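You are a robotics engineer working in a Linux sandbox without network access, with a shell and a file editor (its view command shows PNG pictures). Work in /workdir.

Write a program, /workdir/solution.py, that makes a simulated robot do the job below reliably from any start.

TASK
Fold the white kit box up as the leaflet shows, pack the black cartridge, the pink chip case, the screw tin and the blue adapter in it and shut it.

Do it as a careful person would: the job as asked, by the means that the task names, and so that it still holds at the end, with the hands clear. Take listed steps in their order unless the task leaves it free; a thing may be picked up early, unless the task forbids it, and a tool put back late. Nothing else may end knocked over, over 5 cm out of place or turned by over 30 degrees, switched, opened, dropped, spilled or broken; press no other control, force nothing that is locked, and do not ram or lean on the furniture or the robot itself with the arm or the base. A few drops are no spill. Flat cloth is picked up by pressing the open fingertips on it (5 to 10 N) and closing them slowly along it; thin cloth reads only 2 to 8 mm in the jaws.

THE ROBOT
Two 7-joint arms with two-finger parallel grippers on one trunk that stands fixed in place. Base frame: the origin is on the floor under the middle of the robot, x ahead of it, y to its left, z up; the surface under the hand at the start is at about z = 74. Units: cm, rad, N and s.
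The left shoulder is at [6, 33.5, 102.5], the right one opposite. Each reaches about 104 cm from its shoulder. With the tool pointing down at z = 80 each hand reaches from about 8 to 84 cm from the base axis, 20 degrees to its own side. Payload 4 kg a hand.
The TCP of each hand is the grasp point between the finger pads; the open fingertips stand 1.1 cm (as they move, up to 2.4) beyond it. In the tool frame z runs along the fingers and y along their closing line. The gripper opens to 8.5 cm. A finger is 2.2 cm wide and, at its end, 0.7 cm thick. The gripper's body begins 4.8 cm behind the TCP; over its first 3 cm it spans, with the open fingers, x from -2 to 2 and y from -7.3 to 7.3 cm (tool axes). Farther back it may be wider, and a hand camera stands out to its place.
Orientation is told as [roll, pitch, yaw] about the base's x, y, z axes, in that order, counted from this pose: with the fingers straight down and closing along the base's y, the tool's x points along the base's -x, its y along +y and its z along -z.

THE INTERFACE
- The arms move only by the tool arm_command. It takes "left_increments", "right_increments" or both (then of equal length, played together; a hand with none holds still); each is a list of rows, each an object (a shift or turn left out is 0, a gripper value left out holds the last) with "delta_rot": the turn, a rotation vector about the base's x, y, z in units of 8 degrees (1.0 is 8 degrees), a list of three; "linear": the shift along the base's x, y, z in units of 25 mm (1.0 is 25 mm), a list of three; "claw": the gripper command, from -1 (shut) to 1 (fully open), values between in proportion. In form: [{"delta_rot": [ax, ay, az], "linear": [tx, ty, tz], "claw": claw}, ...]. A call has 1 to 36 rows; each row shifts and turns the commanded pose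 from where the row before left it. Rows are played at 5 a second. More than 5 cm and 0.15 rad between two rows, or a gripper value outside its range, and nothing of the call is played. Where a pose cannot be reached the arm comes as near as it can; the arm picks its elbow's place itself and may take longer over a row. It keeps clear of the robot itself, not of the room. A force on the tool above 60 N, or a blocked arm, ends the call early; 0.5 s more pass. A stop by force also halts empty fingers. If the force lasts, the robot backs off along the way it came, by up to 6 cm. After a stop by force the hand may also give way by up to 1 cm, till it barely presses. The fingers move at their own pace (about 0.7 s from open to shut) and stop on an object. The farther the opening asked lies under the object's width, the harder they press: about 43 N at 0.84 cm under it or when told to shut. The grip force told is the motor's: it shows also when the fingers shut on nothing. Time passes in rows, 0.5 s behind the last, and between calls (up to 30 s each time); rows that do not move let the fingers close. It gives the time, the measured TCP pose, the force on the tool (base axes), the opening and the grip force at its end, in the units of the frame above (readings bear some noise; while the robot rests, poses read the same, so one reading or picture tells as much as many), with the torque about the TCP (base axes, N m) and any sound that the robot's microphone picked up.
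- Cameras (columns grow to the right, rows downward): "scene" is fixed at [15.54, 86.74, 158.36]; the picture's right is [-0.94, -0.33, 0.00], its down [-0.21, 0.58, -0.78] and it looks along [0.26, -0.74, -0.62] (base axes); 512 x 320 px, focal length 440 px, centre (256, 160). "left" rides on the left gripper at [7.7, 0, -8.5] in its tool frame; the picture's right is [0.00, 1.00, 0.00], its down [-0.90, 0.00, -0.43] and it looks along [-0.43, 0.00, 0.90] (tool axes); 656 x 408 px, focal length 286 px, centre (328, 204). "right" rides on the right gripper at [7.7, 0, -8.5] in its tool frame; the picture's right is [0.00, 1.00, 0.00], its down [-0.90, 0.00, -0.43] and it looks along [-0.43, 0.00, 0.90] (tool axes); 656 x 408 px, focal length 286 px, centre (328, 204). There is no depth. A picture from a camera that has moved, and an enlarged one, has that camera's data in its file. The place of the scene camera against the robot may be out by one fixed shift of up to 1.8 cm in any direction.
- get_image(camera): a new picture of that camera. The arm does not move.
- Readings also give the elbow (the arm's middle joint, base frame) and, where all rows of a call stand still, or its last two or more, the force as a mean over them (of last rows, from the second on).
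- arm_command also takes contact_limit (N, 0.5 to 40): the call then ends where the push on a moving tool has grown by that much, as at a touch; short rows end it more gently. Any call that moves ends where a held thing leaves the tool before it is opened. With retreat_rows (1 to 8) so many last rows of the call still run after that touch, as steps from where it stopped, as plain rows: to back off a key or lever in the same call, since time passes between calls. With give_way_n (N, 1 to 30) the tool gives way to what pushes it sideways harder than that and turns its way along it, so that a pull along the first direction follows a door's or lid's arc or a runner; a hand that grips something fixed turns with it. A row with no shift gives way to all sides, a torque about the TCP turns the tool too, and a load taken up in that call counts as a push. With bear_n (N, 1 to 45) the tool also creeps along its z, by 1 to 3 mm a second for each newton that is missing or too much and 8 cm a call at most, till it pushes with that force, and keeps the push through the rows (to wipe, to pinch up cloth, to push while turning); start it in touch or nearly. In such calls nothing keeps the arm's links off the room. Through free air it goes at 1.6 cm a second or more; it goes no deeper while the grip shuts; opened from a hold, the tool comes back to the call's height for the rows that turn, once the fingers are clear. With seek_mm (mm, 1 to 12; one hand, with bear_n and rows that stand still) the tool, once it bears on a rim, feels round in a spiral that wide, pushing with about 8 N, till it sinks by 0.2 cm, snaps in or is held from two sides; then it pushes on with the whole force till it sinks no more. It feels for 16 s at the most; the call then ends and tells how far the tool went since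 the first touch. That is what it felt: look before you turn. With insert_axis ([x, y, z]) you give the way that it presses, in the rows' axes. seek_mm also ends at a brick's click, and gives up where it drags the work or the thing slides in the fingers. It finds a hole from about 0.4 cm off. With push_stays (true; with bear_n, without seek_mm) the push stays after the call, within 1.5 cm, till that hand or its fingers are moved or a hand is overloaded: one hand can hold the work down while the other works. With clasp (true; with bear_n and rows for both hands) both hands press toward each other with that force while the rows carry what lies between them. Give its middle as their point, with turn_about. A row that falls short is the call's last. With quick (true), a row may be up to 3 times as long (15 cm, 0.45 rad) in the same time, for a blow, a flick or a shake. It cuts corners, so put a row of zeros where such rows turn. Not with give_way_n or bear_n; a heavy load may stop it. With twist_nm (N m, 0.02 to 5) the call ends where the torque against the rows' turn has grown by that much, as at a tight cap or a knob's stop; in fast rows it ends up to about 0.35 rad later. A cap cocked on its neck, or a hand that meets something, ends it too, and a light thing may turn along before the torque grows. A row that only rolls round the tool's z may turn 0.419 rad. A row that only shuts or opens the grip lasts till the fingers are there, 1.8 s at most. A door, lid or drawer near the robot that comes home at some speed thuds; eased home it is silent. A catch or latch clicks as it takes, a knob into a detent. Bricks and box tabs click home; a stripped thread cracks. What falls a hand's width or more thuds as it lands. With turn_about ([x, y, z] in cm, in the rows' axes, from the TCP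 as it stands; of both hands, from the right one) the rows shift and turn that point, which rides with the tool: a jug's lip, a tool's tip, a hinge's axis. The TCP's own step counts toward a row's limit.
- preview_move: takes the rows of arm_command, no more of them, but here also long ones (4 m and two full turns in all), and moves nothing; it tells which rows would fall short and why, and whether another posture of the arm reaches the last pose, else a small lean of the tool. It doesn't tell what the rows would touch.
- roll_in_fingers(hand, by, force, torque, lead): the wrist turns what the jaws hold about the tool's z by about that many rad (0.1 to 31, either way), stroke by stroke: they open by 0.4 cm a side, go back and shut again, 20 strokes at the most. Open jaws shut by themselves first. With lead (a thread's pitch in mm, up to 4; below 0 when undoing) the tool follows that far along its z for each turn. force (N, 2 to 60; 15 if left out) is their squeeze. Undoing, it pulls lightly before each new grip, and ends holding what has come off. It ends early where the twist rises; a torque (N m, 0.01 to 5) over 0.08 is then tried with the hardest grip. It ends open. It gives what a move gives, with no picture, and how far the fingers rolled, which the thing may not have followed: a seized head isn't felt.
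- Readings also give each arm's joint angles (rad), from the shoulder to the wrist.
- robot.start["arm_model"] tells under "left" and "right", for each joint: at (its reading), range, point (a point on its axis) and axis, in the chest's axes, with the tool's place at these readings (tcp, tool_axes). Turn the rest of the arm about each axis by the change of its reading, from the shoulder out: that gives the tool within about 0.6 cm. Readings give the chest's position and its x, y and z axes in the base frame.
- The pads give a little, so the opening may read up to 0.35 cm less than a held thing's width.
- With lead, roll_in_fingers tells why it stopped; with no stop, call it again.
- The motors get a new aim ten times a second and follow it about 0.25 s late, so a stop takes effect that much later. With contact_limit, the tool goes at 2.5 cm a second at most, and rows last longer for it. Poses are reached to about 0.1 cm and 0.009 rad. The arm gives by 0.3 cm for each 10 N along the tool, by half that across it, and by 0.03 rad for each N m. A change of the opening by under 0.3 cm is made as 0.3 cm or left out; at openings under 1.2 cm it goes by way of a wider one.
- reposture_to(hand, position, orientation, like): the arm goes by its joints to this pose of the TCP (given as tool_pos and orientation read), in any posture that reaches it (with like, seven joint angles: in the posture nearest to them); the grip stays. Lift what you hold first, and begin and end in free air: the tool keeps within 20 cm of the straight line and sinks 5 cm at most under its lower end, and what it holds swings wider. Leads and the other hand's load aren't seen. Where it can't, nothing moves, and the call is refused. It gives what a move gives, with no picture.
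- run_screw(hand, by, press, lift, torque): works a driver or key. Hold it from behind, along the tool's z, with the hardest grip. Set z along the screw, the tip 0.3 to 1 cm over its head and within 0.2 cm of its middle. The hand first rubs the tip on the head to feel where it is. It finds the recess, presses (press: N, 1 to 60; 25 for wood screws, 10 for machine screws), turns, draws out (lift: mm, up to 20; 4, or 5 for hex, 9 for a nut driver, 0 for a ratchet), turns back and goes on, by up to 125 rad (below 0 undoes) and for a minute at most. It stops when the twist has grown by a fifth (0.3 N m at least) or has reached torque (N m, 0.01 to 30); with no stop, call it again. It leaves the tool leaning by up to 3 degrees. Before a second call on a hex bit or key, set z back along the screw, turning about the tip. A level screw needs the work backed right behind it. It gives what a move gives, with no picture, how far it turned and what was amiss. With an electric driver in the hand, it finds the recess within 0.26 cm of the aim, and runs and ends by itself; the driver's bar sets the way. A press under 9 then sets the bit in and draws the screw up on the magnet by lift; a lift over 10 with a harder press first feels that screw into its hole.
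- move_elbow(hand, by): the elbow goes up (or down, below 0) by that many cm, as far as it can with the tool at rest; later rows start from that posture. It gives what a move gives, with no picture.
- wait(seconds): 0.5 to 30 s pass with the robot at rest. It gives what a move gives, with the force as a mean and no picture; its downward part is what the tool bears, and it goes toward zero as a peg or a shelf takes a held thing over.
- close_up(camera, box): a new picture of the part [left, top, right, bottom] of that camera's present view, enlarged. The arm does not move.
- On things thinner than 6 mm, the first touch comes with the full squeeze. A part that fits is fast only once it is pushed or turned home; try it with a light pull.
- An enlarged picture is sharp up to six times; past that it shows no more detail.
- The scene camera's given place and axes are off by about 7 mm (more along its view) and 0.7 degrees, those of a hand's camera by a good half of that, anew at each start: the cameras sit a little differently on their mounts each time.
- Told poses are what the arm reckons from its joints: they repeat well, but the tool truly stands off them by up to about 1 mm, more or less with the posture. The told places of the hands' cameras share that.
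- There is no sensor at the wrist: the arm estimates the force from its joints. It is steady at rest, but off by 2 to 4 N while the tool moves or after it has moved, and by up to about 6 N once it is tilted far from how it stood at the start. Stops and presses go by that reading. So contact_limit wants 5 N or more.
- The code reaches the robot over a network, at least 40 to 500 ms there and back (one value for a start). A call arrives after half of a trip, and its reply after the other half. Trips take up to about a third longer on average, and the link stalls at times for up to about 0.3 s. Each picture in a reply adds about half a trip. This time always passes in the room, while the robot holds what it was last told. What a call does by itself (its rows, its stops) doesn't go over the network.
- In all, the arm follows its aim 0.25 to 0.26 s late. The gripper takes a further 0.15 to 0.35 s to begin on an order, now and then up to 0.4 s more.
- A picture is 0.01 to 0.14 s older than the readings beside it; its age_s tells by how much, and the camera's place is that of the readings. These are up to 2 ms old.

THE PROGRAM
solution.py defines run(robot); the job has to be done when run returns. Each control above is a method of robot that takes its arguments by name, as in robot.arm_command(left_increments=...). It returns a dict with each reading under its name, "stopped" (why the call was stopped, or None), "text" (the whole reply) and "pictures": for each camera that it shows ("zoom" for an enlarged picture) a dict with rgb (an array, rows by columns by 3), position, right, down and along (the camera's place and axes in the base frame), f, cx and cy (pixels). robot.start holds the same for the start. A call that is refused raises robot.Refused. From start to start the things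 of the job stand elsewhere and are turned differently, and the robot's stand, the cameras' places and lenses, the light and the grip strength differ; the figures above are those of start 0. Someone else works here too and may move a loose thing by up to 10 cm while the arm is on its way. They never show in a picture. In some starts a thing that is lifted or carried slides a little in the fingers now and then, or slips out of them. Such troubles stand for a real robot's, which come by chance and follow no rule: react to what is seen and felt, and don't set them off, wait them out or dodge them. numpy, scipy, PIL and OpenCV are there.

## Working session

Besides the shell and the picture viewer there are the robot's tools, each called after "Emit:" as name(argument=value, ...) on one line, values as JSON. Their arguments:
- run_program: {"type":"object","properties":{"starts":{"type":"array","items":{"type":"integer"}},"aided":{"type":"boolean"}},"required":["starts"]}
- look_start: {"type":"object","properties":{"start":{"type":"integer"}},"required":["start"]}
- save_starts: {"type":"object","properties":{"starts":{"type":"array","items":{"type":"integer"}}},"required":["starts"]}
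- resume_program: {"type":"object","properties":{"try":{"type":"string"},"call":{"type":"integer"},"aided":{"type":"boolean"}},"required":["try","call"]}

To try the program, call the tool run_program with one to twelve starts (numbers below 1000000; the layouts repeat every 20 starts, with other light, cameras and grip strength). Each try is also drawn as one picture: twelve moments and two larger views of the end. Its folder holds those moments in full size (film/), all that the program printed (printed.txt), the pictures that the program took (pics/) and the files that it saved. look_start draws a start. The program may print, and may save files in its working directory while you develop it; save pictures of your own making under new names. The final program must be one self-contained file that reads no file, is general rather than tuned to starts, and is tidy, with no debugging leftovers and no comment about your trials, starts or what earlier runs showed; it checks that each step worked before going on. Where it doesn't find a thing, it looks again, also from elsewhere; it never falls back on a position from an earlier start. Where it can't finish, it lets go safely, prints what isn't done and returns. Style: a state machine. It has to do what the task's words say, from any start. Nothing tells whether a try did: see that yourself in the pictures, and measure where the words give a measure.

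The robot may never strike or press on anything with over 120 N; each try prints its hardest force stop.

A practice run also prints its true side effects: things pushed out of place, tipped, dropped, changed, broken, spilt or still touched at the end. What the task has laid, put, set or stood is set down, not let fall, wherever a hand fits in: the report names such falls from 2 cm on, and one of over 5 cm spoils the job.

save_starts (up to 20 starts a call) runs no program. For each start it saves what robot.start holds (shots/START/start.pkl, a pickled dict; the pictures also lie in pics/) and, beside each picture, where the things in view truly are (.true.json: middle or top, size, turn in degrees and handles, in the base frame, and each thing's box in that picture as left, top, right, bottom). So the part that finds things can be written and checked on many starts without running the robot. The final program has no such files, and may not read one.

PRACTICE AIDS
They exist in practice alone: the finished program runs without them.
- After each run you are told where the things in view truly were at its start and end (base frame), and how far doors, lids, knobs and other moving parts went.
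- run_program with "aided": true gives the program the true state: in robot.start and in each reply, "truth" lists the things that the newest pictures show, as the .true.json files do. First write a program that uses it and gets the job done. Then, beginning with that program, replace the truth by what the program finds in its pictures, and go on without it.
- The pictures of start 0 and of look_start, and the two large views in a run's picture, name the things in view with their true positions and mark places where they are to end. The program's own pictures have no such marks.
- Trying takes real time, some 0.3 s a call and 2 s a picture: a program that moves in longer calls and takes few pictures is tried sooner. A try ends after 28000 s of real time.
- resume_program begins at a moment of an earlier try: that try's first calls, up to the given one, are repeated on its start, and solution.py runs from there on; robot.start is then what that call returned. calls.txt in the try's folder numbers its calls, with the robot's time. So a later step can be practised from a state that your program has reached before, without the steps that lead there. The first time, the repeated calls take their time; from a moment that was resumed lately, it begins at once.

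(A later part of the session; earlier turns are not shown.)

```bash
cd /workdir && cat src/3_box.py src/5_plan.py v/plantest.py
```

```text
# ------------------------------------------------------------------------------------- the box

CARD = 0.3              # thickness of the card
WALL = 4.3              # from a wall's foot crease to its top crease
FLOOR_U, FLOOR_V = 7.41, 8.65
SIDE_HEIGHT = 4.35
EAR_U = 7.06
WALL_TOP, INNER_WALL = 0.69, 4.15
LID, LID_V = 13.81, 8.22
WING, FLAP = 3.5, 3.44
FLAP_U = FLOOR_U + WALL + LID
FRONT_RIM = (-7.06, 4.6)    # u and height of the finished front wall's top


def mirrored(outline):
    return [(u, -v) for u, v in outline[::-1]]


def symmetric(outline):
    return outline + mirrored(outline)


def make_panels():
    """name: (parent, point on its crease, crease axis, outline), all as they lie in the flat blank."""
    panels = {
        'floor': (None, (0, 0), (0, 1), symmetric([(7.41, 8.65), (-7.41, 8.65)])),
        'front wall': ('floor', (-7.41, 0), (0, 1), symmetric([(-7.41, 8.9), (-11.71, 8.9)])),
        'wall top': ('front wall', (-11.71, 0), (0, 1), symmetric([(-11.71, 8.45), (-12.4, 8.45)])),
        'inner wall': ('wall top', (-12.4, 0), (0, 1), symmetric([(-12.4, 8.45), (-16.55, 8.2)])),
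        'back wall': ('floor', (7.41, 0), (0, -1), symmetric([(11.71, 8.72), (7.41, 8.72)])),
        'lid': ('back wall', (11.71, 0), (0, -1), symmetric([(25.52, 8.25), (11.71, 8.25)])),
        'lid flap': ('lid', (25.52, 0), (0, -1), symmetric([(28.95, 6.6), (25.52, 7.8)]))}
    for side in HANDS:
        sign = SIDE[side]
        flip = list if sign > 0 else mirrored
        panels[side + ' side'] = ('floor', (0, sign * FLOOR_V), (sign, 0),
                                  flip([(-7.06, 8.65), (7.06, 8.65), (7.06, 13.0), (-7.06, 13.0)]))
        panels[side + ' front ear'] = (side + ' side', (-EAR_U, 0), (0, 1), flip(
            [(-7.06, 9.0), (-7.06, 12.85), (-10.7, 12.85), (-12.7, 11.85), (-12.7, 9.0)]))
        panels[side + ' back ear'] = (side + ' side', (EAR_U, 0), (0, -1), flip(
            [(7.06, 9.0), (12.15, 9.0), (12.15, 11.85), (10.15, 12.85), (7.06, 12.85)]))
        panels[side + ' lid wing'] = ('lid', (0, sign * LID_V), (sign, 0), flip(
            [(12.35, 8.22), (24.95, 8.22), (23.55, 11.72), (16.3, 11.72), (14.0, 10.5), (13.1, 9.75), (12.5, 8.95)]))
    return panels


PANELS = make_panels()


class Box:
    """What is known of the box: its pose (x, y, turn) and the angle of each crease."""

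    def __init__(self):
        self.pose = None
        self.angle = dict.fromkeys(PANELS, 0.0)


def lid_point(back, lid, reach):
    """(u, z) on the lid's outer face, `reach` from its crease, at these angles of back wall and lid."""
    crease = np.array([FLOOR_U, CARD / 2]) + WALL * heading(back)
    return crease + reach * heading(back + lid) + CARD / 2 * heading(back + lid - 90)


def flap_point(lid, flap, reach):
    """(u, z) on the flap's outer face, `reach` from its crease, while the back wall stands."""
    crease = np.array([FLOOR_U, CARD / 2 + WALL]) + LID * heading(90 + lid)
    return crease + reach * heading(90 + lid + flap) + CARD / 2 * heading(lid + flap)


def curl_point(front, curl, reach):
    """(-u, z) of a finger's lower edge that bears on the inner wall, `reach` from its crease.

    `front` is the front wall's angle, and `curl` how much further the inner wall is turned.
    """
    inner = front + curl
    crease = (np.array([FLOOR_U, CARD / 2]) + WALL * heading(front)
              + WALL_TOP * heading(front + min(90, 0.7 * curl)) + CARD / 2 * heading(inner - 90))
    point, edge = crease + reach * heading(inner), crease + INNER_WALL * heading(inner)
    return max(point[0], edge[0]), point[1]


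# The parts: width (across which they are gripped), length, height, and their place (u, v) in the box.
PARTS = {'black cartridge': ((4.6, 5.8, 1.8), (-2.5, 3.0)),
         'pink chip case': ((3.8, 5.6, 2.0), (3.4, -3.5)),
         'screw tin': ((4.4, 4.4, 2.1), (3.5, 3.1)),
         'blue adapter': ((3.4, 5.4, 1.7), (-2.8, -3.6))}
ROUND_PART = 'screw tin'


# ------------------------------------------------------------------------------------ planning

# A job for both hands on one line: the line's origin (u, v) and direction in the box frame, then the
# outermost poses (distance along the line, height, lean) of the pushing hand and of the holding one.
LINES = {'front wall': ((0, 0, 180), [(19.5, 0, 0), (3.2, 3, 0)], [(-4.5, 0, 25), (-6, 0, 25)]),
         'lid flap': ((FLAP_U, 0, 0), [(5.8, 0, 0), (5.8, 6, 0)], [(-9.5, 0, 20)]),
         'lid': ((0, 0, 0), [(30, 0, 0), (15.5, 2, 35), (15.3, 12, 25)], [(-7.8, 4, 30), (-10, 10, 20)])}
for _side in HANDS:
    LINES[_side + ' side'] = ((0, SIDE[_side] * FLOOR_V, SIDE[_side] * 90),
                              [(6.6, 0, 0), (4, 1, 10), (-3.5, 1, 10)], [(-9.2, 0, 25)])
    LINES[_side + ' lid wing'] = ((20, SIDE[_side] * LID_V, SIDE[_side] * 90), [(5.8, 0, 0), (-1, 2, 0)], [(-9.5, 0, 20)])
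LID_LINES = ('left lid wing', 'right lid wing', 'lid flap', 'lid')


def line_pose(box_pose, line, along, z, lean=0.0, across=0.0, facing=0.0):
    """The pose of a shut hand on a line, its camera standing out along it (or back, with facing 180)."""
    box_pose = np.asarray(box_pose, float)
    point = placed(box_pose, placed(line, (along, across, z)))
    azimuth = box_pose[..., 2] + line[2] + facing
    return np.concatenate([point, np.stack([azimuth, lean + 0 * azimuth, 0 * azimuth], -1)], -1)


def effort(box_pose, name):
    """How awkward a job is with the left hand pushing, and with the right."""
    line, pushing, holding = LINES[name]
    pushing = [line_pose(box_pose, line, *key) for key in pushing]
    holding = [line_pose(box_pose, line, *key, facing=180) for key in holding]
    costs = []
    for hand in HANDS:
        crossing = SIDE[hand] * (wrist_of(holding[0])[..., 1] - wrist_of(pushing[0])[..., 1])
        costs.append(np.max([strain(hand, pose) for pose in pushing], 0)
                     + np.max([strain(OTHER[hand], pose) for pose in holding], 0)
                     + 0.2 * np.maximum(crossing - 4, 0) + 0.002 * crossing)
    return np.array(costs)


# Rectangles (u from, u to, half width) that have to be clear: where the tray and its lid lie or slide,
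# where the fingers and the hands work on the lid, and where the flat blank lies.
TRAY_AREA = [(-11, 12, 10.3), (12, 25, 12.5), (25, 29.5, 8.5)]
LID_WORK_AREA = TRAY_AREA + [(-9, 16, 12.5), (17.5, 22.5, 16), (29, 33, 2.5)]
LID_HAND_AREA = TRAY_AREA + [(29, 37, 4)]
BLANK_AREA = [(-17.5, 13, 13.5), (13, 25, 12.5), (25, 29.5, 8.5)]


def area_points(area, spacing=2.0):
    grids = [np.meshgrid(np.linspace(first, last, int((last - first) / spacing) + 2),
                         np.linspace(-half, half, int(2 * half / spacing) + 2)) for first, last, half in area]
    return np.concatenate([np.stack(grid, -1).reshape(-1, 2) for grid in grids])


def area_distance(area, points):
    """From points (u, v) to the nearest of an area's rectangles."""
    u, v = points[..., 0], np.abs(points[..., 1])
    return np.min([np.hypot(np.maximum(np.maximum(first - u, u - last), 0), np.maximum(v - half, 0))
                   for first, last, half in area], 0)


def part_outline(name, pose):
    """Points round a part's footprint; its pose's turn is the direction of its length."""
    width, size = PARTS[name][0][:2]
    ring = heading(np.arange(0, 360, 45.0))
    if name != ROUND_PART:
        ring = np.round(ring)
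    return placed(pose, ring * [size / 2, width / 2])


def slide_poses(start, goal, shares=(0, 0.25, 0.5, 0.75, 1)):
    return [start + (goal - start) * share for share in shares]


def in_the_way(name, part, start, goal):
    """Whether a part lies where the tray slides from start to goal, or where its lid is then worked."""
    outline = part_outline(name, part)

    def touches(area, pose):
        return area_distance(area, local(np.asarray(pose)[..., None, :], outline)).min(-1) < 0.3
    passed = [touches(TRAY_AREA, pose) for pose in slide_poses(start, goal, (0.25, 0.5, 0.75))]
    return np.any(passed + [touches(LID_WORK_AREA, goal)], 0)


def plan_tray_pose(pose, parts, table):
    """The pose nearest to the tray's own in which its lid is in easy reach and has room."""
    steps = np.meshgrid(np.arange(-18, 10.1, 1.0), np.arange(-16, 16.1, 2.0), np.arange(-50, 50.1, 5.0))
    steps = np.stack(steps, -1).reshape(-1, 3)
    goals = pose + steps
    cost = 0.1 * length(steps[:, :2]) + 0.02 * np.abs(steps[:, 2])
    cost += 3 * sum(effort(goals, name).min(0) for name in LID_LINES)
    feet = placed(goals[:, None], symmetric([(-7.6, 8.9), (12, 8.9), (25.5, 8.3)]))
    cost += 5 * np.maximum(table.front - feet[..., 0].min(1), 0)
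    cost += sum(4.0 * in_the_way(name, part, pose, goals) for name, part in parts.items())
    best = np.argsort(cost)[:1500]
    covered = [(goals[best], LID_HAND_AREA), (pose + steps[best] / 2, TRAY_AREA)]
    cost = cost[best] + sum(1.5 * table.taken(placed(poses[:, None], area_points(area))).sum(1) for poses, area in covered)
    return goals[best[cost.argmin()]]


def plan_parking(name, parts, table, box_pose, tray_goal):
    """The nearest free spot for a part, clear of all the work that is still to come."""
    offsets = np.stack(np.meshgrid(*[np.arange(-30, 30.1, 1.0)] * 2), -1).reshape(-1, 2)
    spots = parts[name][:2] + offsets
    room = [area_distance(BLANK_AREA + [(-6, 6, 17), (-21, -17, 3)], local(box_pose, spots)),
            area_distance(LID_WORK_AREA, local(tray_goal, spots))]
    room += [area_distance(TRAY_AREA, local(pose, spots)) for pose in slide_poses(box_pose, tray_goal)]
    room += [length(spots - part[:2]) - 5 for other, part in parts.items() if other != name]
    room.append(spots[:, 0] - table.front + 1)
    cost = length(offsets) + 30 * np.maximum(4.5 - np.min(room, 0), 0)
    cost += 10 * table.taken(spots[:, None] + area_points([(-4, 4, 4)])).sum(1)
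    poses = np.c_[spots, np.zeros((len(spots), 4))]
    cost += 10 * strain(nearer_hand(parts[name], box_pose), poses)
    return spots[cost.argmin()]


def nearer_hand(part, box_pose):
    """The hand on the part's side of the box, unless the part is out of its easy reach."""
    pose = np.r_[part[:2], 3, 0, 0, 0]
    return min(HANDS, key=lambda hand: strain(hand, pose) - 0.01 * SIDE[hand] * (part[1] - box_pose[1]))


import sys; sys.path.insert(0,'.')
exec(''.join(open(f'src/{n}.py').read() for n in ('1_base','2_arms','3_box','5_plan')))
from maps import truth
import time
np.set_printoptions(precision=1,suppress=True,linewidth=200)
class T:
    def taken(s,p): return (p[...,1]<s.y)|(p[...,0]>s.front+50)
for n in range(20):
    t=truth(n); b=t['white kit box']; pose=np.array([*b['centre'][:2],b['yaw']+90.]); parts={k:np.array([*t[k]['centre'][:2],t[k]['yaw']+90.]) for k in PARTS if k in t}
    tb=T(); tb.front=placed(pose,np.concatenate([p[3] for p in PANELS.values()]))[:,0].min(); tb.y=t['fire button']['centre'][1]+4 if 'fire button' in t else -35
    t0=time.time(); g=plan_tray_pose(pose,parts,tb)
    print(n,pose,'edge %.0f'%tb.front,'->',g,'flat',[(e.argmin(),round(e.min(),1)) for e in (effort(pose,k) for k in ('left side','right side','front wall'))].__repr__().replace('np.int64','').replace('np.float64','').replace('(','').replace(')',''),'lid',np.array([effort(g,k).min() for k in LID_LINES]),[k for k in parts if in_the_way(k,parts[k],pose,g)])
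print(time.time()-t0)
```

```bash
cd /workdir && cat prim.py
```

```text
OTHER={'left':'right','right':'left'}; SG={'left':1,'right':-1}
def cam(c,tilt=0,toward=0): return tool(c-180,tilt,toward)
def one(x,h,w,**k): return x.go(**{h:w},**k)
def hold(x,h,u,v,c,toward,tilt=35,z0=0.3,depth=1.3):
    R=cam(c,tilt,toward); low=0.65*abs(R[2,1])+1.1*abs(R[2,0])
    one(x,h,[((u,v,max(8,x.tip(h)[2])),R,-1),((u,v,1.5),)],quiet=True)
    one(x,h,((u,v,z0+low-depth),),v=0.5,hold=1,quiet=True)
def up(x,h,z=9):
    p=x.tip(h,True); one(x,h,((p[0],p[1],z),),quiet=True)
def raise_panel(x,h,P,d,L,R,over,push=1.4,first=38,times=(0,)):
    P=np.array(P,float); d=np.array(d,float)
    def at(s,z): return ((*(P+d*s),z),)
    def edge(a,off,low):
        a=np.radians(a); return at(L*np.cos(a)+0.15*np.sin(a)+off,max(-0.05,0.15+L*np.sin(a)-0.15*np.cos(a)-low))
    one(x,h,[((*(P+d*(L+1.3)),max(7,x.tip(h)[2])),R,-1),at(L+1.3,1.0)],quiet=True)
    one(x,h,[at(L+1.3,-0.05),at(L+0.6-push,-0.05)],v=0.4,hold=1,quiet=True)
    one(x,h,[edge(a,0.6-push,0.05) for a in np.linspace(0,first,9)[1:]],v=0.4,hold=1,quiet=True)
    one(x,h,[edge(first*0.75,0.9,0),edge(first*0.4,2.2,0),edge(0,2.2,-0.2)],v=0.7,quiet=True)
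    low=L*np.sin(np.radians(0.4*first))-0.15
    r=L-low
    one(x,h,[edge(first*0.4,1.25,low)]+[edge(a,1.25-0.6*min(1,(90-a)/30),low) for a in np.linspace(first*0.4,90,8)],v=0.6,hold=1,quiet=True)
    def face(a):
        a=np.radians(a); return at(r*np.cos(a)+0.15*np.sin(a)+0.65,0.15+r*np.sin(a)-0.15*np.cos(a))
    for t in times:
        one(x,h,[face(a) for a in np.linspace(100,over,6)],v=0.6,hold=1,quiet=bool(t))
        if t: x.wait(t)
        one(x,h,[face(a) for a in np.linspace(over,100,4)]+[at(3.5,r+0.5)],v=1.2)
    one(x,h,[at(3.5,8)],quiet=True)
def ear(x,h,s,e,over=145,sig=84):
    "s side sign, e=+1 back / -1 front"
    sg=np.radians(sig); A=np.array([0,s*np.cos(sg),np.sin(sg)]); N=np.array([0,s*np.sin(sg),-np.cos(sg)]); U=np.array([e,0,0.])
    def pt(a,up=0):
        lean=np.interp(a,[10,90],[12,0]); r=np.interp(a,[60,130],[4.3,3.7])
        a=np.radians(a); t=U*np.cos(a)-N*np.sin(a); m=N*np.cos(a)+U*np.sin(a)
        return (np.array([e*7.06,s*8.65,0.15])+A*1.3+t*r+m*1.25+[0,0,up],cam(180,lean,s*90))
    def lifted(a):
        p,R=pt(a); return (p-R[:,2]*6,R)
    one(x,h,[lifted(-25),pt(-25,0.6)],quiet=True)
    one(x,h,[pt(a) for a in np.linspace(0,45,4)],v=0.8,quiet=True)
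    one(x,h,[pt(a) for a in np.linspace(60,over,7)],v=0.8,hold=12)
    one(x,h,[pt(a) for a in np.linspace(over,50,4)]+[lifted(50)],v=1.5,quiet=True)
INW={'left':270,'right':90}
def sides(x):
    for h in ('right','left'):
        s=SG[h]; o=OTHER[h]
        one(x,o,((0,-s*12,12),cam(INW[o])),quiet=True)
        hold(x,o,0,-s*1.5,INW[o],-s*90,32)
        raise_panel(x,h,(0,s*8.65),(0,s),4.35,cam(180),157,times=(4,))
        for e in (-1,1): ear(x,h,s,e)
        x.go(**{o:[((0,-s*1.5,7),),((0,-s*12,12),cam(180))],h:((0,s*12,12),cam(180))})
def chain(F,c,s=2.6):
    "tip (u,z) whose narrow face or lower corner bears on the inner wall"
    d=lambda a:np.array([-np.cos(np.radians(a)),np.sin(np.radians(a))]); p=F+c
    I=np.array([-7.41,0.15])+4.3*d(F)+0.69*d(F+min(90,0.7*c))+0.15*d(p-90)
    q=I+s*d(p); e=I+4.15*d(p)
    return min(q[0],e[0]),q[1]
def front_up(x,h='right',L=9.15):
    o=OTHER[h]; R=cam(180); hw=1.1
    one(x,o,((0,SG[o]*12,12),cam(INW[o])),quiet=True)
    hold(x,o,3.5,0,INW[o],0,35,depth=1.8); H0=x.tip(o,True)
    def edge(a,off,low):
        a=np.radians(a); return ((-7.41-(L*np.cos(a)+0.15*np.sin(a)+hw+off),0,max(-0.05,0.15+L*np.sin(a)-0.15*np.cos(a)-low)),)
    def both(W,P,**k): x.go(**{h:W,o:[(H0-[p,0,0],) for p in P]},**k)
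    def on(F,c,s,push): u,z=chain(F,c,s); return ((u-hw+push,0,z),)
    one(x,h,[((-7.41-L-2,-10,10),R,-1),((-7.41-L-2,0,8),),edge(0,0.8,-1),edge(0,0.8,1)],quiet=True)
    both([edge(0,0,1),edge(0,-1.3,1)],[0,0.8],v=0.4,hold=1,quiet=True)
    A=np.linspace(0,24,7)[1:]
    both([edge(a,-1.3,0.05) for a in A],0.8-0.3*A/24,v=0.6,hold=8)
    both([edge(18,0.3,0),edge(8,1.3,0),edge(0,1.3,1)],[0],v=0.7)
    both([edge(0,0,1),edge(0,-0.8,1)],[0,0.5],v=0.4,hold=1,quiet=True)
    both([on(0,c,s,0.9) for c,s in ((20,2),(30,2.4),(40,2.6),(50,2.6))],[0.5],v=0.6,hold=1)
    both([on(F,c,2.6,0.7) for F,c in ((2,60),(4,70),(8,78))],[0.4],v=0.6,hold=1)
    both([on(F,c,2.6,0.5) for F,c in ((15,80),(25,82),(35,84))],[0.3],v=0.6,hold=1)
    both([on(F,c,2.6,0.2) for F,c in ((45,85),(55,86),(65,87),(75,88))],[0],v=0.6,hold=1)
def front_roll(x,h='right'):
    o=OTHER[h]; H0=x.tip(o,True)
    def go(P,p,lean=0,**k): x.go(**{h:[((u+1.1,0,z-0.019*lean),cam(180,lean,0)) for u,z in P],o:[(H0+[p,0,-0.4*(p>0.5)],)]},**k)
    go([(-7.2,5.2),(-7.2,4.3)],0,v=0.5,hold=2)
    go([(-7.2,4.45),(-4.7,4.4),(-4.3,3.2),(-4.4,2.0)],0.1,v=0.6,hold=1)
    go([(-4.9,1.1),(-5.4,0.7)],0.6,v=0.5,hold=4)
    go([(-6.2,0.8)],0.9,4,v=0.3,hold=3)
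    go([(-7.0,0.9)],1.2,8,v=0.3,hold=3)
    go([(-7.8,1.0)],1.5,8,v=0.3,hold=3)
    go([(-8.3,1.0)],1.7,8,v=0.3,hold=3)
    go([(-8.8,1.0)],1.8,8,v=0.3,hold=3)
    go([(-5.5,1.0)],0.3,8,v=0.5,hold=1)
    go([(-5,7.0),(-8.1,5.5)],0.3,v=1,hold=1)
    go([(-8.1,3.8)],0.3,v=0.3,hold=3)
    go([(-8.1,8)],0.3,v=1)
def wings(x,over=168):
    for h in ('right','left'):
        s=SG[h]; o=OTHER[h]
        x.go(**{o:((19,-s*12,12),cam(INW[o])),h:((19,s*14,12),cam(180))},quiet=True)
        hold(x,o,20,-s*1.5,INW[o],-s*90,32)
        raise_panel(x,h,(20,s*8.22),(0,s),3.5,cam(180),over,times=(3,))
        x.go(**{o:[((20,-s*1.5,7),),((19,-s*12,12),cam(INW[o]))]})
def flap(x,h='right',over=185):
    o=OTHER[h]
    x.go(**{o:((10,SG[o]*8,12),cam(INW[o])),h:((28,SG[h]*10,12),cam(INW[h]))},quiet=True)
    hold(x,o,16.5,0,INW[o],180,32)
    raise_panel(x,h,(25.51,0),(1,0),3.44,cam(INW[h]),over,times=(3,))
    x.go(**{o:[((16.5,0,8),),((8,SG[o]*8,12),cam(INW[o]))]})
def drag(x,h,du,dv):
    one(x,h,[((0,0,9),cam(180),-1),((0,0,1),),((0,0,-0.1),),((du,dv,-0.1),)],v=0.8,hold=1)
    one(x,h,[((du,dv,1),),((du,dv,9),)],v=1); x.look(); x.frame()
CAM={}
def spin(x,h,c,p):
    "turn the hand to camera azimuth c (unwrapped, box frame) on the way to p"
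    R=x.ori(h); now=np.degrees(np.arctan2(R[1,0],R[0,0])); lo={'left':140,'right':-140}[h]-np.degrees(np.arctan2(x.F[1][1,0],x.F[1][0,0]))
    now=(now-lo)%360+lo; c=(c-lo)%360+lo; p0=x.tip(h,True); n=int(abs(c-now)//80)+1
    return [(p0+(np.array(p)-p0)*k/n,cam(now+(c-now)*k/n),-1) for k in range(1,n+1)]
def stance(x,h,P,az,L,back,lean=20,depth=1.4):
    "pusher h outside the hinge point P in direction az, holder 'back' inside it"
    o=OTHER[h]; d=np.array([np.cos(np.radians(az)),np.sin(np.radians(az))]); P=np.array(P,float); Q=P-d*back
    for q in H: up(x,q,12)
    x.go(**{h:spin(x,h,az,(*(P+d*(L+3)),12)),o:spin(x,o,az+180,(*(Q-d*4),12))},w=0.14,quiet=True)
    R=cam(az+180,lean,az+180); low=1.1*abs(R[2,0])
    x.go(**{o:[((*Q,8),R),((*Q,1.5),)],h:[(None,),((*(P+d*(L+2)),1.5),)]},quiet=True)
    x.go(**{o:((*Q,0.3+low-depth),),h:((*(P+d*(L+2)),0.0),)},v=0.5,hold=1,quiet=True)
def fold(x,h,P,az,L,over,dwell,back,push=1.3,first=40):
    stance(x,h,P,az,L,back); o=OTHER[h]; H0=x.tip(o,True); d=np.array([np.cos(np.radians(az)),np.sin(np.radians(az)),0]); P=np.array([*P,0])
    def at(s,z): return (P+d*(s+1.1)+[0,0,max(z,-0.03)],)
    def edge(a,push,low):
        a=np.radians(a); return at(L*np.cos(a)+0.15*np.sin(a)-push,0.15+L*np.sin(a)-0.15*np.cos(a)-low)
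    def both(W,p,**k): x.go(**{h:W,o:[(H0+d*q,) for q in np.broadcast_to(p,len(W))]},**k)
    both([edge(0,0,1),edge(0,push,1)],[0,0.7],v=0.4,hold=1)
    A=np.linspace(0,first,9)[1:]
    both([edge(a,push,0.05) for a in A],0.7,v=0.5,hold=4)
    both([edge(first*0.8,-0.2,0),edge(first*0.4,-1,0),edge(0,-1,1)],0,v=0.7)
    low=L*np.sin(np.radians(0.4*first)); r=L-low; A=np.linspace(first*0.4,90,8)
    both([edge(first*0.4,0,low),edge(first*0.4,1.0,low)]+[edge(a,np.interp(a,[30,70],[1.0,0.4]),low) for a in A[1:]],[0,0.5]+list(np.interp(A[1:],[30,70],[0.5,0.2])),v=0.6,hold=1)
    def face(a):
        a=np.radians(a); return at(r*np.cos(a)+0.15*np.sin(a),0.15+r*np.sin(a)-0.15*np.cos(a))
    both([face(a) for a in np.linspace(100,over,6)],0,v=0.6,hold=int(dwell*5))
    both([face(a) for a in np.linspace(over,100,4)]+[at(2.5,r+0.5),at(2.5,8)],0,v=1.2)
def lidpt(B,L,r,off=0.15):
    d=lambda a:np.array([np.cos(np.radians(a)),np.sin(np.radians(a))])
    return np.array([7.41,0.15])+4.29*d(B)+r*d(B+L)+off*d(B+L-90)
def corner(x,h,P,look=True,az=0,**k):
    "the finger's front lower edge goes through the points (u,z),lean"
    g=np.cos(np.radians(az))
    x.go(**{h:[((p[0]+g*1.1*np.cos(np.radians(lean)),0,max(p[1]-1.1*np.sin(np.radians(lean)),1.1*abs(np.sin(np.radians(lean)))-0.03)),cam(az,lean,az)) for p,lean in P]},quiet=True,**k)
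    if look: x.look(look if isinstance(look,str) else OTHER[h])
    x.show()
def brace(x,o):
    x.go(**{o:[((-7.8,0,9),cam(180,30,180)),((-7.8,0,5.6),)]},quiet=True)
    x.go(**{o:[((-7.8,0,4.4),),((-7.3,0,3.4),)]},v=0.5,hold=1)
def lid_up(x,h):
    o=OTHER[h]
    for q in H: up(x,q,12)
    x.go(**{h:spin(x,h,0,(31,0,12)),o:spin(x,o,180,(-8,0,12))},w=0.14,quiet=True)
    brace(x,o); x.go(**{h:((30,0,1.5),)},quiet=True)
    go=lambda P,**k:corner(x,h,P,**k)
    def edge(a,lean,drop=1.8,push=0):
        l=np.radians(lean); return (lidpt(0.15*a,0.85*a,13.96)-drop*np.array([np.sin(l),np.cos(l)])-[push,0],lean)
    go([((28.5,0),0),((25.2,0),0)],v=0.6,hold=1)
    go([edge(a,0,0.3,0.5) for a in (5,10,15,20,25)],v=0.7)
    go([edge(35,0,0.4,0.4),edge(45,5,0.6,0.3)],v=0.7)
    go([edge(52,15,1.5),edge(60,28)]+[(lidpt(8,a-8,12),35) for a in (70,77)],v=1,hold=1)
    go([(lidpt(b,76-b,r),35) for b,r in ((6,9),(4,6),(2,3),(1,1.3))],v=1,hold=1)
    go([(lidpt(b,L,1.3)-[0.3,0],35) for b,L in ((10,68),(20,62),(30,58))],v=0.6)
    go([(lidpt(b,L,1.3)-[0.3,0],35) for b,L in ((42,55),(55,52))],v=0.6,hold=8)
    go([(lidpt(35,45,1.3),35),((12.6,3),35),((12.6,1.3),35)],v=0.8)
    go([(lidpt(b,0,-0.8)-[0.5,0],l) for b,l in ((30,35),(45,35),(60,30),(75,20),(90,10))],v=0.6,hold=15)
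    go([(lidpt(b,0,-0.8),l) for b,l in ((70,20),(50,35))]+[((16,4),35)],v=1,hold=5)
def flappt(b,fp,s):
    d=lambda a:np.array([np.cos(np.radians(a)),np.sin(np.radians(a))])
    return lidpt(90,90-b,13.81,0)+s*d(180-b+fp)+0.15*d(90-b+fp)
```

```bash
cd /workdir && cat xlib.py && cat e_tuck.py && cat mk mont.py && cat maps.py | head -30 && wc lsim.py && ls runs | tail -5 && ls runs/$(ls runs | tail -1)
```

```text
import numpy as np, json
from scipy.spatial.transform import Rotation as Ro
np.set_printoptions(precision=2,suppress=True,linewidth=200)
R0=np.diag([-1.,1,-1]); H=('left','right')
def rot(ax,deg):
    v=np.eye(3)['xyz'.index(ax)] if isinstance(ax,str) else np.array(ax,float)/np.linalg.norm(ax)
    return Ro.from_rotvec(v*np.radians(deg)).as_matrix()
def tool(yaw=0,tilt=0,toward=0):
    "yaw of tool; the hand's body leans by tilt toward the azimuth 'toward'"
    a=np.radians(toward)
    return rot([-np.sin(a),np.cos(a),0],tilt)@rot('z',yaw)@R0
def tipz(claw):
    w=4.25*(claw+1)
    return float(np.sqrt(5.75**2-(w/2-0.56)**2)-3.32)
class X:
    def __init__(s,robot):
        s.r=robot; s.s=robot.start; s.T={}; s.F=(np.zeros(3),np.eye(3))
        s.cmd={}; s.claw={}
        if 'left_tool_pos' not in s.s: s.s=robot.wait(seconds=0.5)
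        for h in H: s.sync(h); s.claw[h]=np.clip(s.s[h+'_grip_width']/4.25-1,-1,1)
        s.take(s.s)
    def meas(s,h): return np.array(s.s[h+'_tool_pos']),Ro.from_euler('xyz',s.s[h+'_orientation']).as_matrix()@R0
    def sync(s,h): s.cmd[h]=s.meas(h)
    def take(s,r):
        s.seen=set(); s.n=getattr(s,'n',-1)+1
        for t in r.get('truth') or []:
            n=t['name'].replace('white kit box','').strip() or 'box'
            s.T[n]=t; s.seen.add(n)
    def frame(s):
        b=s.T['box']; c=np.array(b['centre']); c[2]=74.0
        s.F=(c,rot('z',b['yaw']+90))
    def tip(s,h,cmd=False):
        p,R=s.cmd[h] if cmd else s.meas(h)
        return s.F[1].T@(p+R[:,2]*tipz(s.claw[h])-s.F[0])
    def ori(s,h): return s.F[1].T@s.cmd[h][1]
    def force(s,h): return s.F[1].T@np.array(s.s[h+'_force'])
    def go(s,left=None,right=None,v=2.5,w=0.12,hold=0,quiet=False,**kw):
        "waypoints (tip,R,claw) in the frame; None keeps"
        W={h:(x if isinstance(x,list) else [x]) for h,x in zip(H,(left,right)) if x is not None}
        s.act=list(W); n=max(len(x) for x in W.values()); rows={h:[] for h in W}
        cur={h:(s.tip(h,True),s.ori(h),s.claw[h]) for h in W}
        for i in range(n):
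            nx={}
            for h in W:
                q=W[h][min(i,len(W[h])-1)]; q=tuple(q)+(None,)*(3-len(q))
                nx[h]=tuple(c if a is None else (np.array(a,float)) for a,c in zip(q,cur[h]))
            rv={h:Ro.from_matrix(nx[h][1]@cur[h][1].T).as_rotvec() for h in W}
            m=int(max(1,*[np.ceil(max(np.linalg.norm(nx[h][0]-cur[h][0])/v,np.linalg.norm(rv[h])/w)-1e-6) for h in W]))
            for h in W:
                for k in range(1,m+1):
                    t=k/m; R=s.F[1]@Ro.from_rotvec(rv[h]*t).as_matrix()@cur[h][1]; c=float(cur[h][2]+(nx[h][2]-cur[h][2])*t)
                    p=s.F[0]+s.F[1]@(cur[h][0]+(nx[h][0]-cur[h][0])*t)-R[:,2]*tipz(c)
                    rows[h].append((p,R,c))
            cur=nx
        for h in W: rows[h]+=[rows[h][-1]]*hold
        N=len(next(iter(rows.values())))
        for i in range(0,N,36):
            a={}
            for h in W:
                a[h+'_increments']=[]
                for p,R,c in rows[h][i:i+36]:
                    p0,Q=s.cmd[h]
                    a[h+'_increments'].append({'linear':list((p-p0)/2.5),'delta_rot':list(np.degrees(Ro.from_matrix(R@Q.T).as_rotvec())/8),'claw':c})
                    s.cmd[h]=(p,R); s.claw[h]=c
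            s.s=s.r.arm_command(**a,**kw); s.take(s.s)
            ex=[l for l in s.s['text'].split('\n') if l and not any(l.startswith(k) for k in ('clock','left_','right_','chest','left joints','right joints','stops so far'))]
            if ex: print('  !',ex)
            if s.s['stopped'] or 'bear_n' in kw or 'give_way_n' in kw:
                for h in W: s.sync(h)
            if s.s['stopped']: break
        if not quiet: s.show()
        return s.s['stopped']
    def show(s,tag=''):
        f=lambda a,d:' '.join(f'{q:.{d}f}' for q in a)
        o=f"{tag}#{s.n}"
        for h in getattr(s,'act',H): o+=f" {h[0].upper()}[{f(s.tip(h),1)}|{f(s.force(h),0)}"+(f"|w{s.s[h+'_grip_width']}" if s.s[h+'_grip_width']>0.05 else '')+']'
        print(o,s.angles())
        c=s.r.contacts() if type(s.r).__name__=='Sim' else ''
        if c: print('      c:',c)
    def angles(s):
        ab={'left side':'SL','right side':'SR','left front ear':'fl','right front ear':'fr','left back ear':'bl','right back ear':'br','front wall':'F','wall top':'T','inner wall':'I','back wall':'B','lid':'L','left lid wing':'wl','right lid wing':'wr','lid flap':'fp'}
        last=s.__dict__.setdefault('last',{}); o=' '.join(f"{a}={s.T[n]['now']:.0f}" for n,a in ab.items() if n in s.seen and abs(s.T[n]['now']-last.get(n,0))>1)
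        last.update({n:s.T[n]['now'] for n in ab if n in s.seen and abs(s.T[n]['now']-last.get(n,0))>1})
        if 'box' in s.seen:
            b=s.T['box']; q=s.F[1].T@(b['centre']-s.F[0]); t=f" box({q[0]:.1f} {q[1]:.1f} {q[2]:.1f} y{b['yaw']:.0f} t{b['tilt']})"; o+=t*(t!=last.get('b')); last['b']=t
        return o
    def look(s,cam='scene',box=None):
        r=s.r.close_up(camera=cam,box=box) if box else s.r.get_image(camera=cam)
        s.take(r); print('   look',cam,s.angles()); return r
    def wait(s,t):
        s.s=s.r.wait(seconds=t); s.take(s.s); s.show('wait ')
    def zoom(s,P=(0,0,2),half=14,cam='scene',az=(-140,25)):
        if type(s.r).__name__=='Sim': s.r.shots=getattr(s.r,'shots',[])+[s.r.draw(*az,c=s.F[0]+s.F[1]@(np.array(P)+[0,0,3.]))]; return
        p=s.r.get_image(camera=cam)['pictures'][cam] if cam!='scene' or not hasattr(s,'sc') else s.sc
        if cam=='scene': s.sc=p
        d=s.F[0]+s.F[1]@np.array(P,float)-p['position']; z=d@p['along']; u=p['cx']+p['f']*d@p['right']/z; v=p['cy']+p['f']*d@p['down']/z; k=half*p['f']/z
        Hh,Ww=p['rgb'].shape[:2]
        return s.look(cam,[int(max(0,u-k*1.6)),int(max(0,v-k)),int(min(Ww,u+k*1.6)),int(min(Hh,v+k))])
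def run(robot):
    x=X(robot); x.look('right'); x.frame(); x.act=H; x.show()
    x.go(right=[((-8.2,0,4.6),),((-10,0,6.5),),((-13,0,12),)],v=1); x.look('right'); p=x.tip('right'); off=x.tip('right',True)-p; print(off); x.sync('right')
    go=lambda P,**k:corner(x,'right',P,look='right',az=180,**k); s=1.7
    go([(flappt(28,53,s)+[-1,2],20),(flappt(28,53,s),20)],v=0.8)
    go([(flappt(b,fp,s)+[0.1,0],20) for b,fp in ((27,70),(24,88))],v=0.4)
    go([(flappt(b,fp,s)+[0.25,0],15) for b,fp in ((19,102),)],v=0.4)
    go([(flappt(b,fp,s)+[0.25,0],10) for b,fp in ((14,102),(9,98))],v=0.4)
    go([((-7.5,5.6),10),((-7.5,9),10)],v=0.6)
    go([((-3.5,9),0),((-3.5,6),0),((-3.5,4.2),0)],v=0.6,hold=10)
    x.go(left=[((8,0,6),),((9,0,14),)],v=0.5,hold=3); x.look('right')
    go([((-3.5,14),0)],v=0.6)
    x.wait(10); x.look('right')
    x.zoom((3,0,6))
#!/bin/bash
cat xlib.py prim.py $1 > solution.py
import sys,glob
from PIL import Image
# mont.py run pattern [cols] [scale] [from] [to]
d=glob.glob(f'runs/{sys.argv[1]}_*')[0]; fs=sorted(glob.glob(d+'/pics/*'+sys.argv[2]+'.png'))
c=int(sys.argv[3]) if len(sys.argv)>3 else 2; k=float(sys.argv[4]) if len(sys.argv)>4 else 1
if len(sys.argv)>5: fs=fs[int(sys.argv[5]):int(sys.argv[6]) if len(sys.argv)>6 else None]
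w,h=int(656*k),int(408*k)
W=Image.new('RGB',(w*c,h*((len(fs)+c-1)//c)))
for j,n in enumerate(fs):
    im=Image.open(n); s=min(w/im.width,h/im.height); W.paste(im.resize((int(im.width*s),int(im.height*s)),Image.LANCZOS),(w*(j%c),h*(j//c)))
W.save('v/a.png'); print([f.split('/')[-1] for f in fs])
import json,glob,numpy as np,cv2,pickle
from lsim import PAN
def truth(n):
    T={}
    for f in glob.glob(f'shots/{n}/pics/*.true.json'):
        d=json.load(open(f)); d=d if isinstance(d,list) else d.get('things',d)
        for t in d: T[t['name']]=t
    return T
if __name__=='__main__':
  ims=[]
  for n in range(20):
    T=truth(n); k=3.0; im=np.full((240,330,3),255,'u1'); P=lambda p:(int(165-k*p[1]),int(290-k*p[0]))
    b=T.get('white kit box')
    if b is None: print(n,'no box',list(T)); ims.append(im); continue
    th=np.radians(b['yaw']+90); R=np.array([[np.cos(th),-np.sin(th)],[np.sin(th),np.cos(th)]])
    for x in (20,40,60,80): cv2.line(im,P((x,-60)),P((x,60)),(220,220,220))
    cv2.line(im,P((0,0)),P((100,0)),(220,220,220))
    for v in PAN.values():
        for o in v[3]: cv2.polylines(im,[np.array([P(R@q+b['centre'][:2]) for q in o])],1,(0,0,0))
    for m,t in T.items():
        if 'white kit' in m or 'size' not in t: continue
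        a=np.radians(t.get('yaw',0)); Q=np.array([[np.cos(a),-np.sin(a)],[np.sin(a),np.cos(a)]]); s=np.array(t['size'][:2])/2
        c={'black cartridge':(0,0,0),'pink chip case':(200,100,255),'screw tin':(120,120,120),'blue adapter':(255,0,0)}.get(m)
        q=np.array([P(Q@(s*e)+t['centre'][:2]) for e in ((1,1),(1,-1),(-1,-1),(-1,1))])
        cv2.fillPoly(im,[q],c) if c else cv2.polylines(im,[q],1,(0,160,0))
    cv2.putText(im,f"{n} ({b['centre'][0]:.0f},{b['centre'][1]:.0f}) {np.degrees(th):.0f}",(2,14),0,.5,(0,0,255)); cv2.rectangle(im,(0,0),(329,239),(0,0,0)); ims.append(im)
  cv2.imwrite('v/a.png',np.vstack([np.hstack(ims[i:i+4]) for i in range(0,20,4)]))
  s=pickle.load(open('shots/0/start.pkl','rb')); print(s['arm_model'])
  133   754 12684 lsim.py
032_start2
033_start2
034_start2
035_start2
036_start2
calls.txt
film
film.png
pics
printed.txt
solution.py
```

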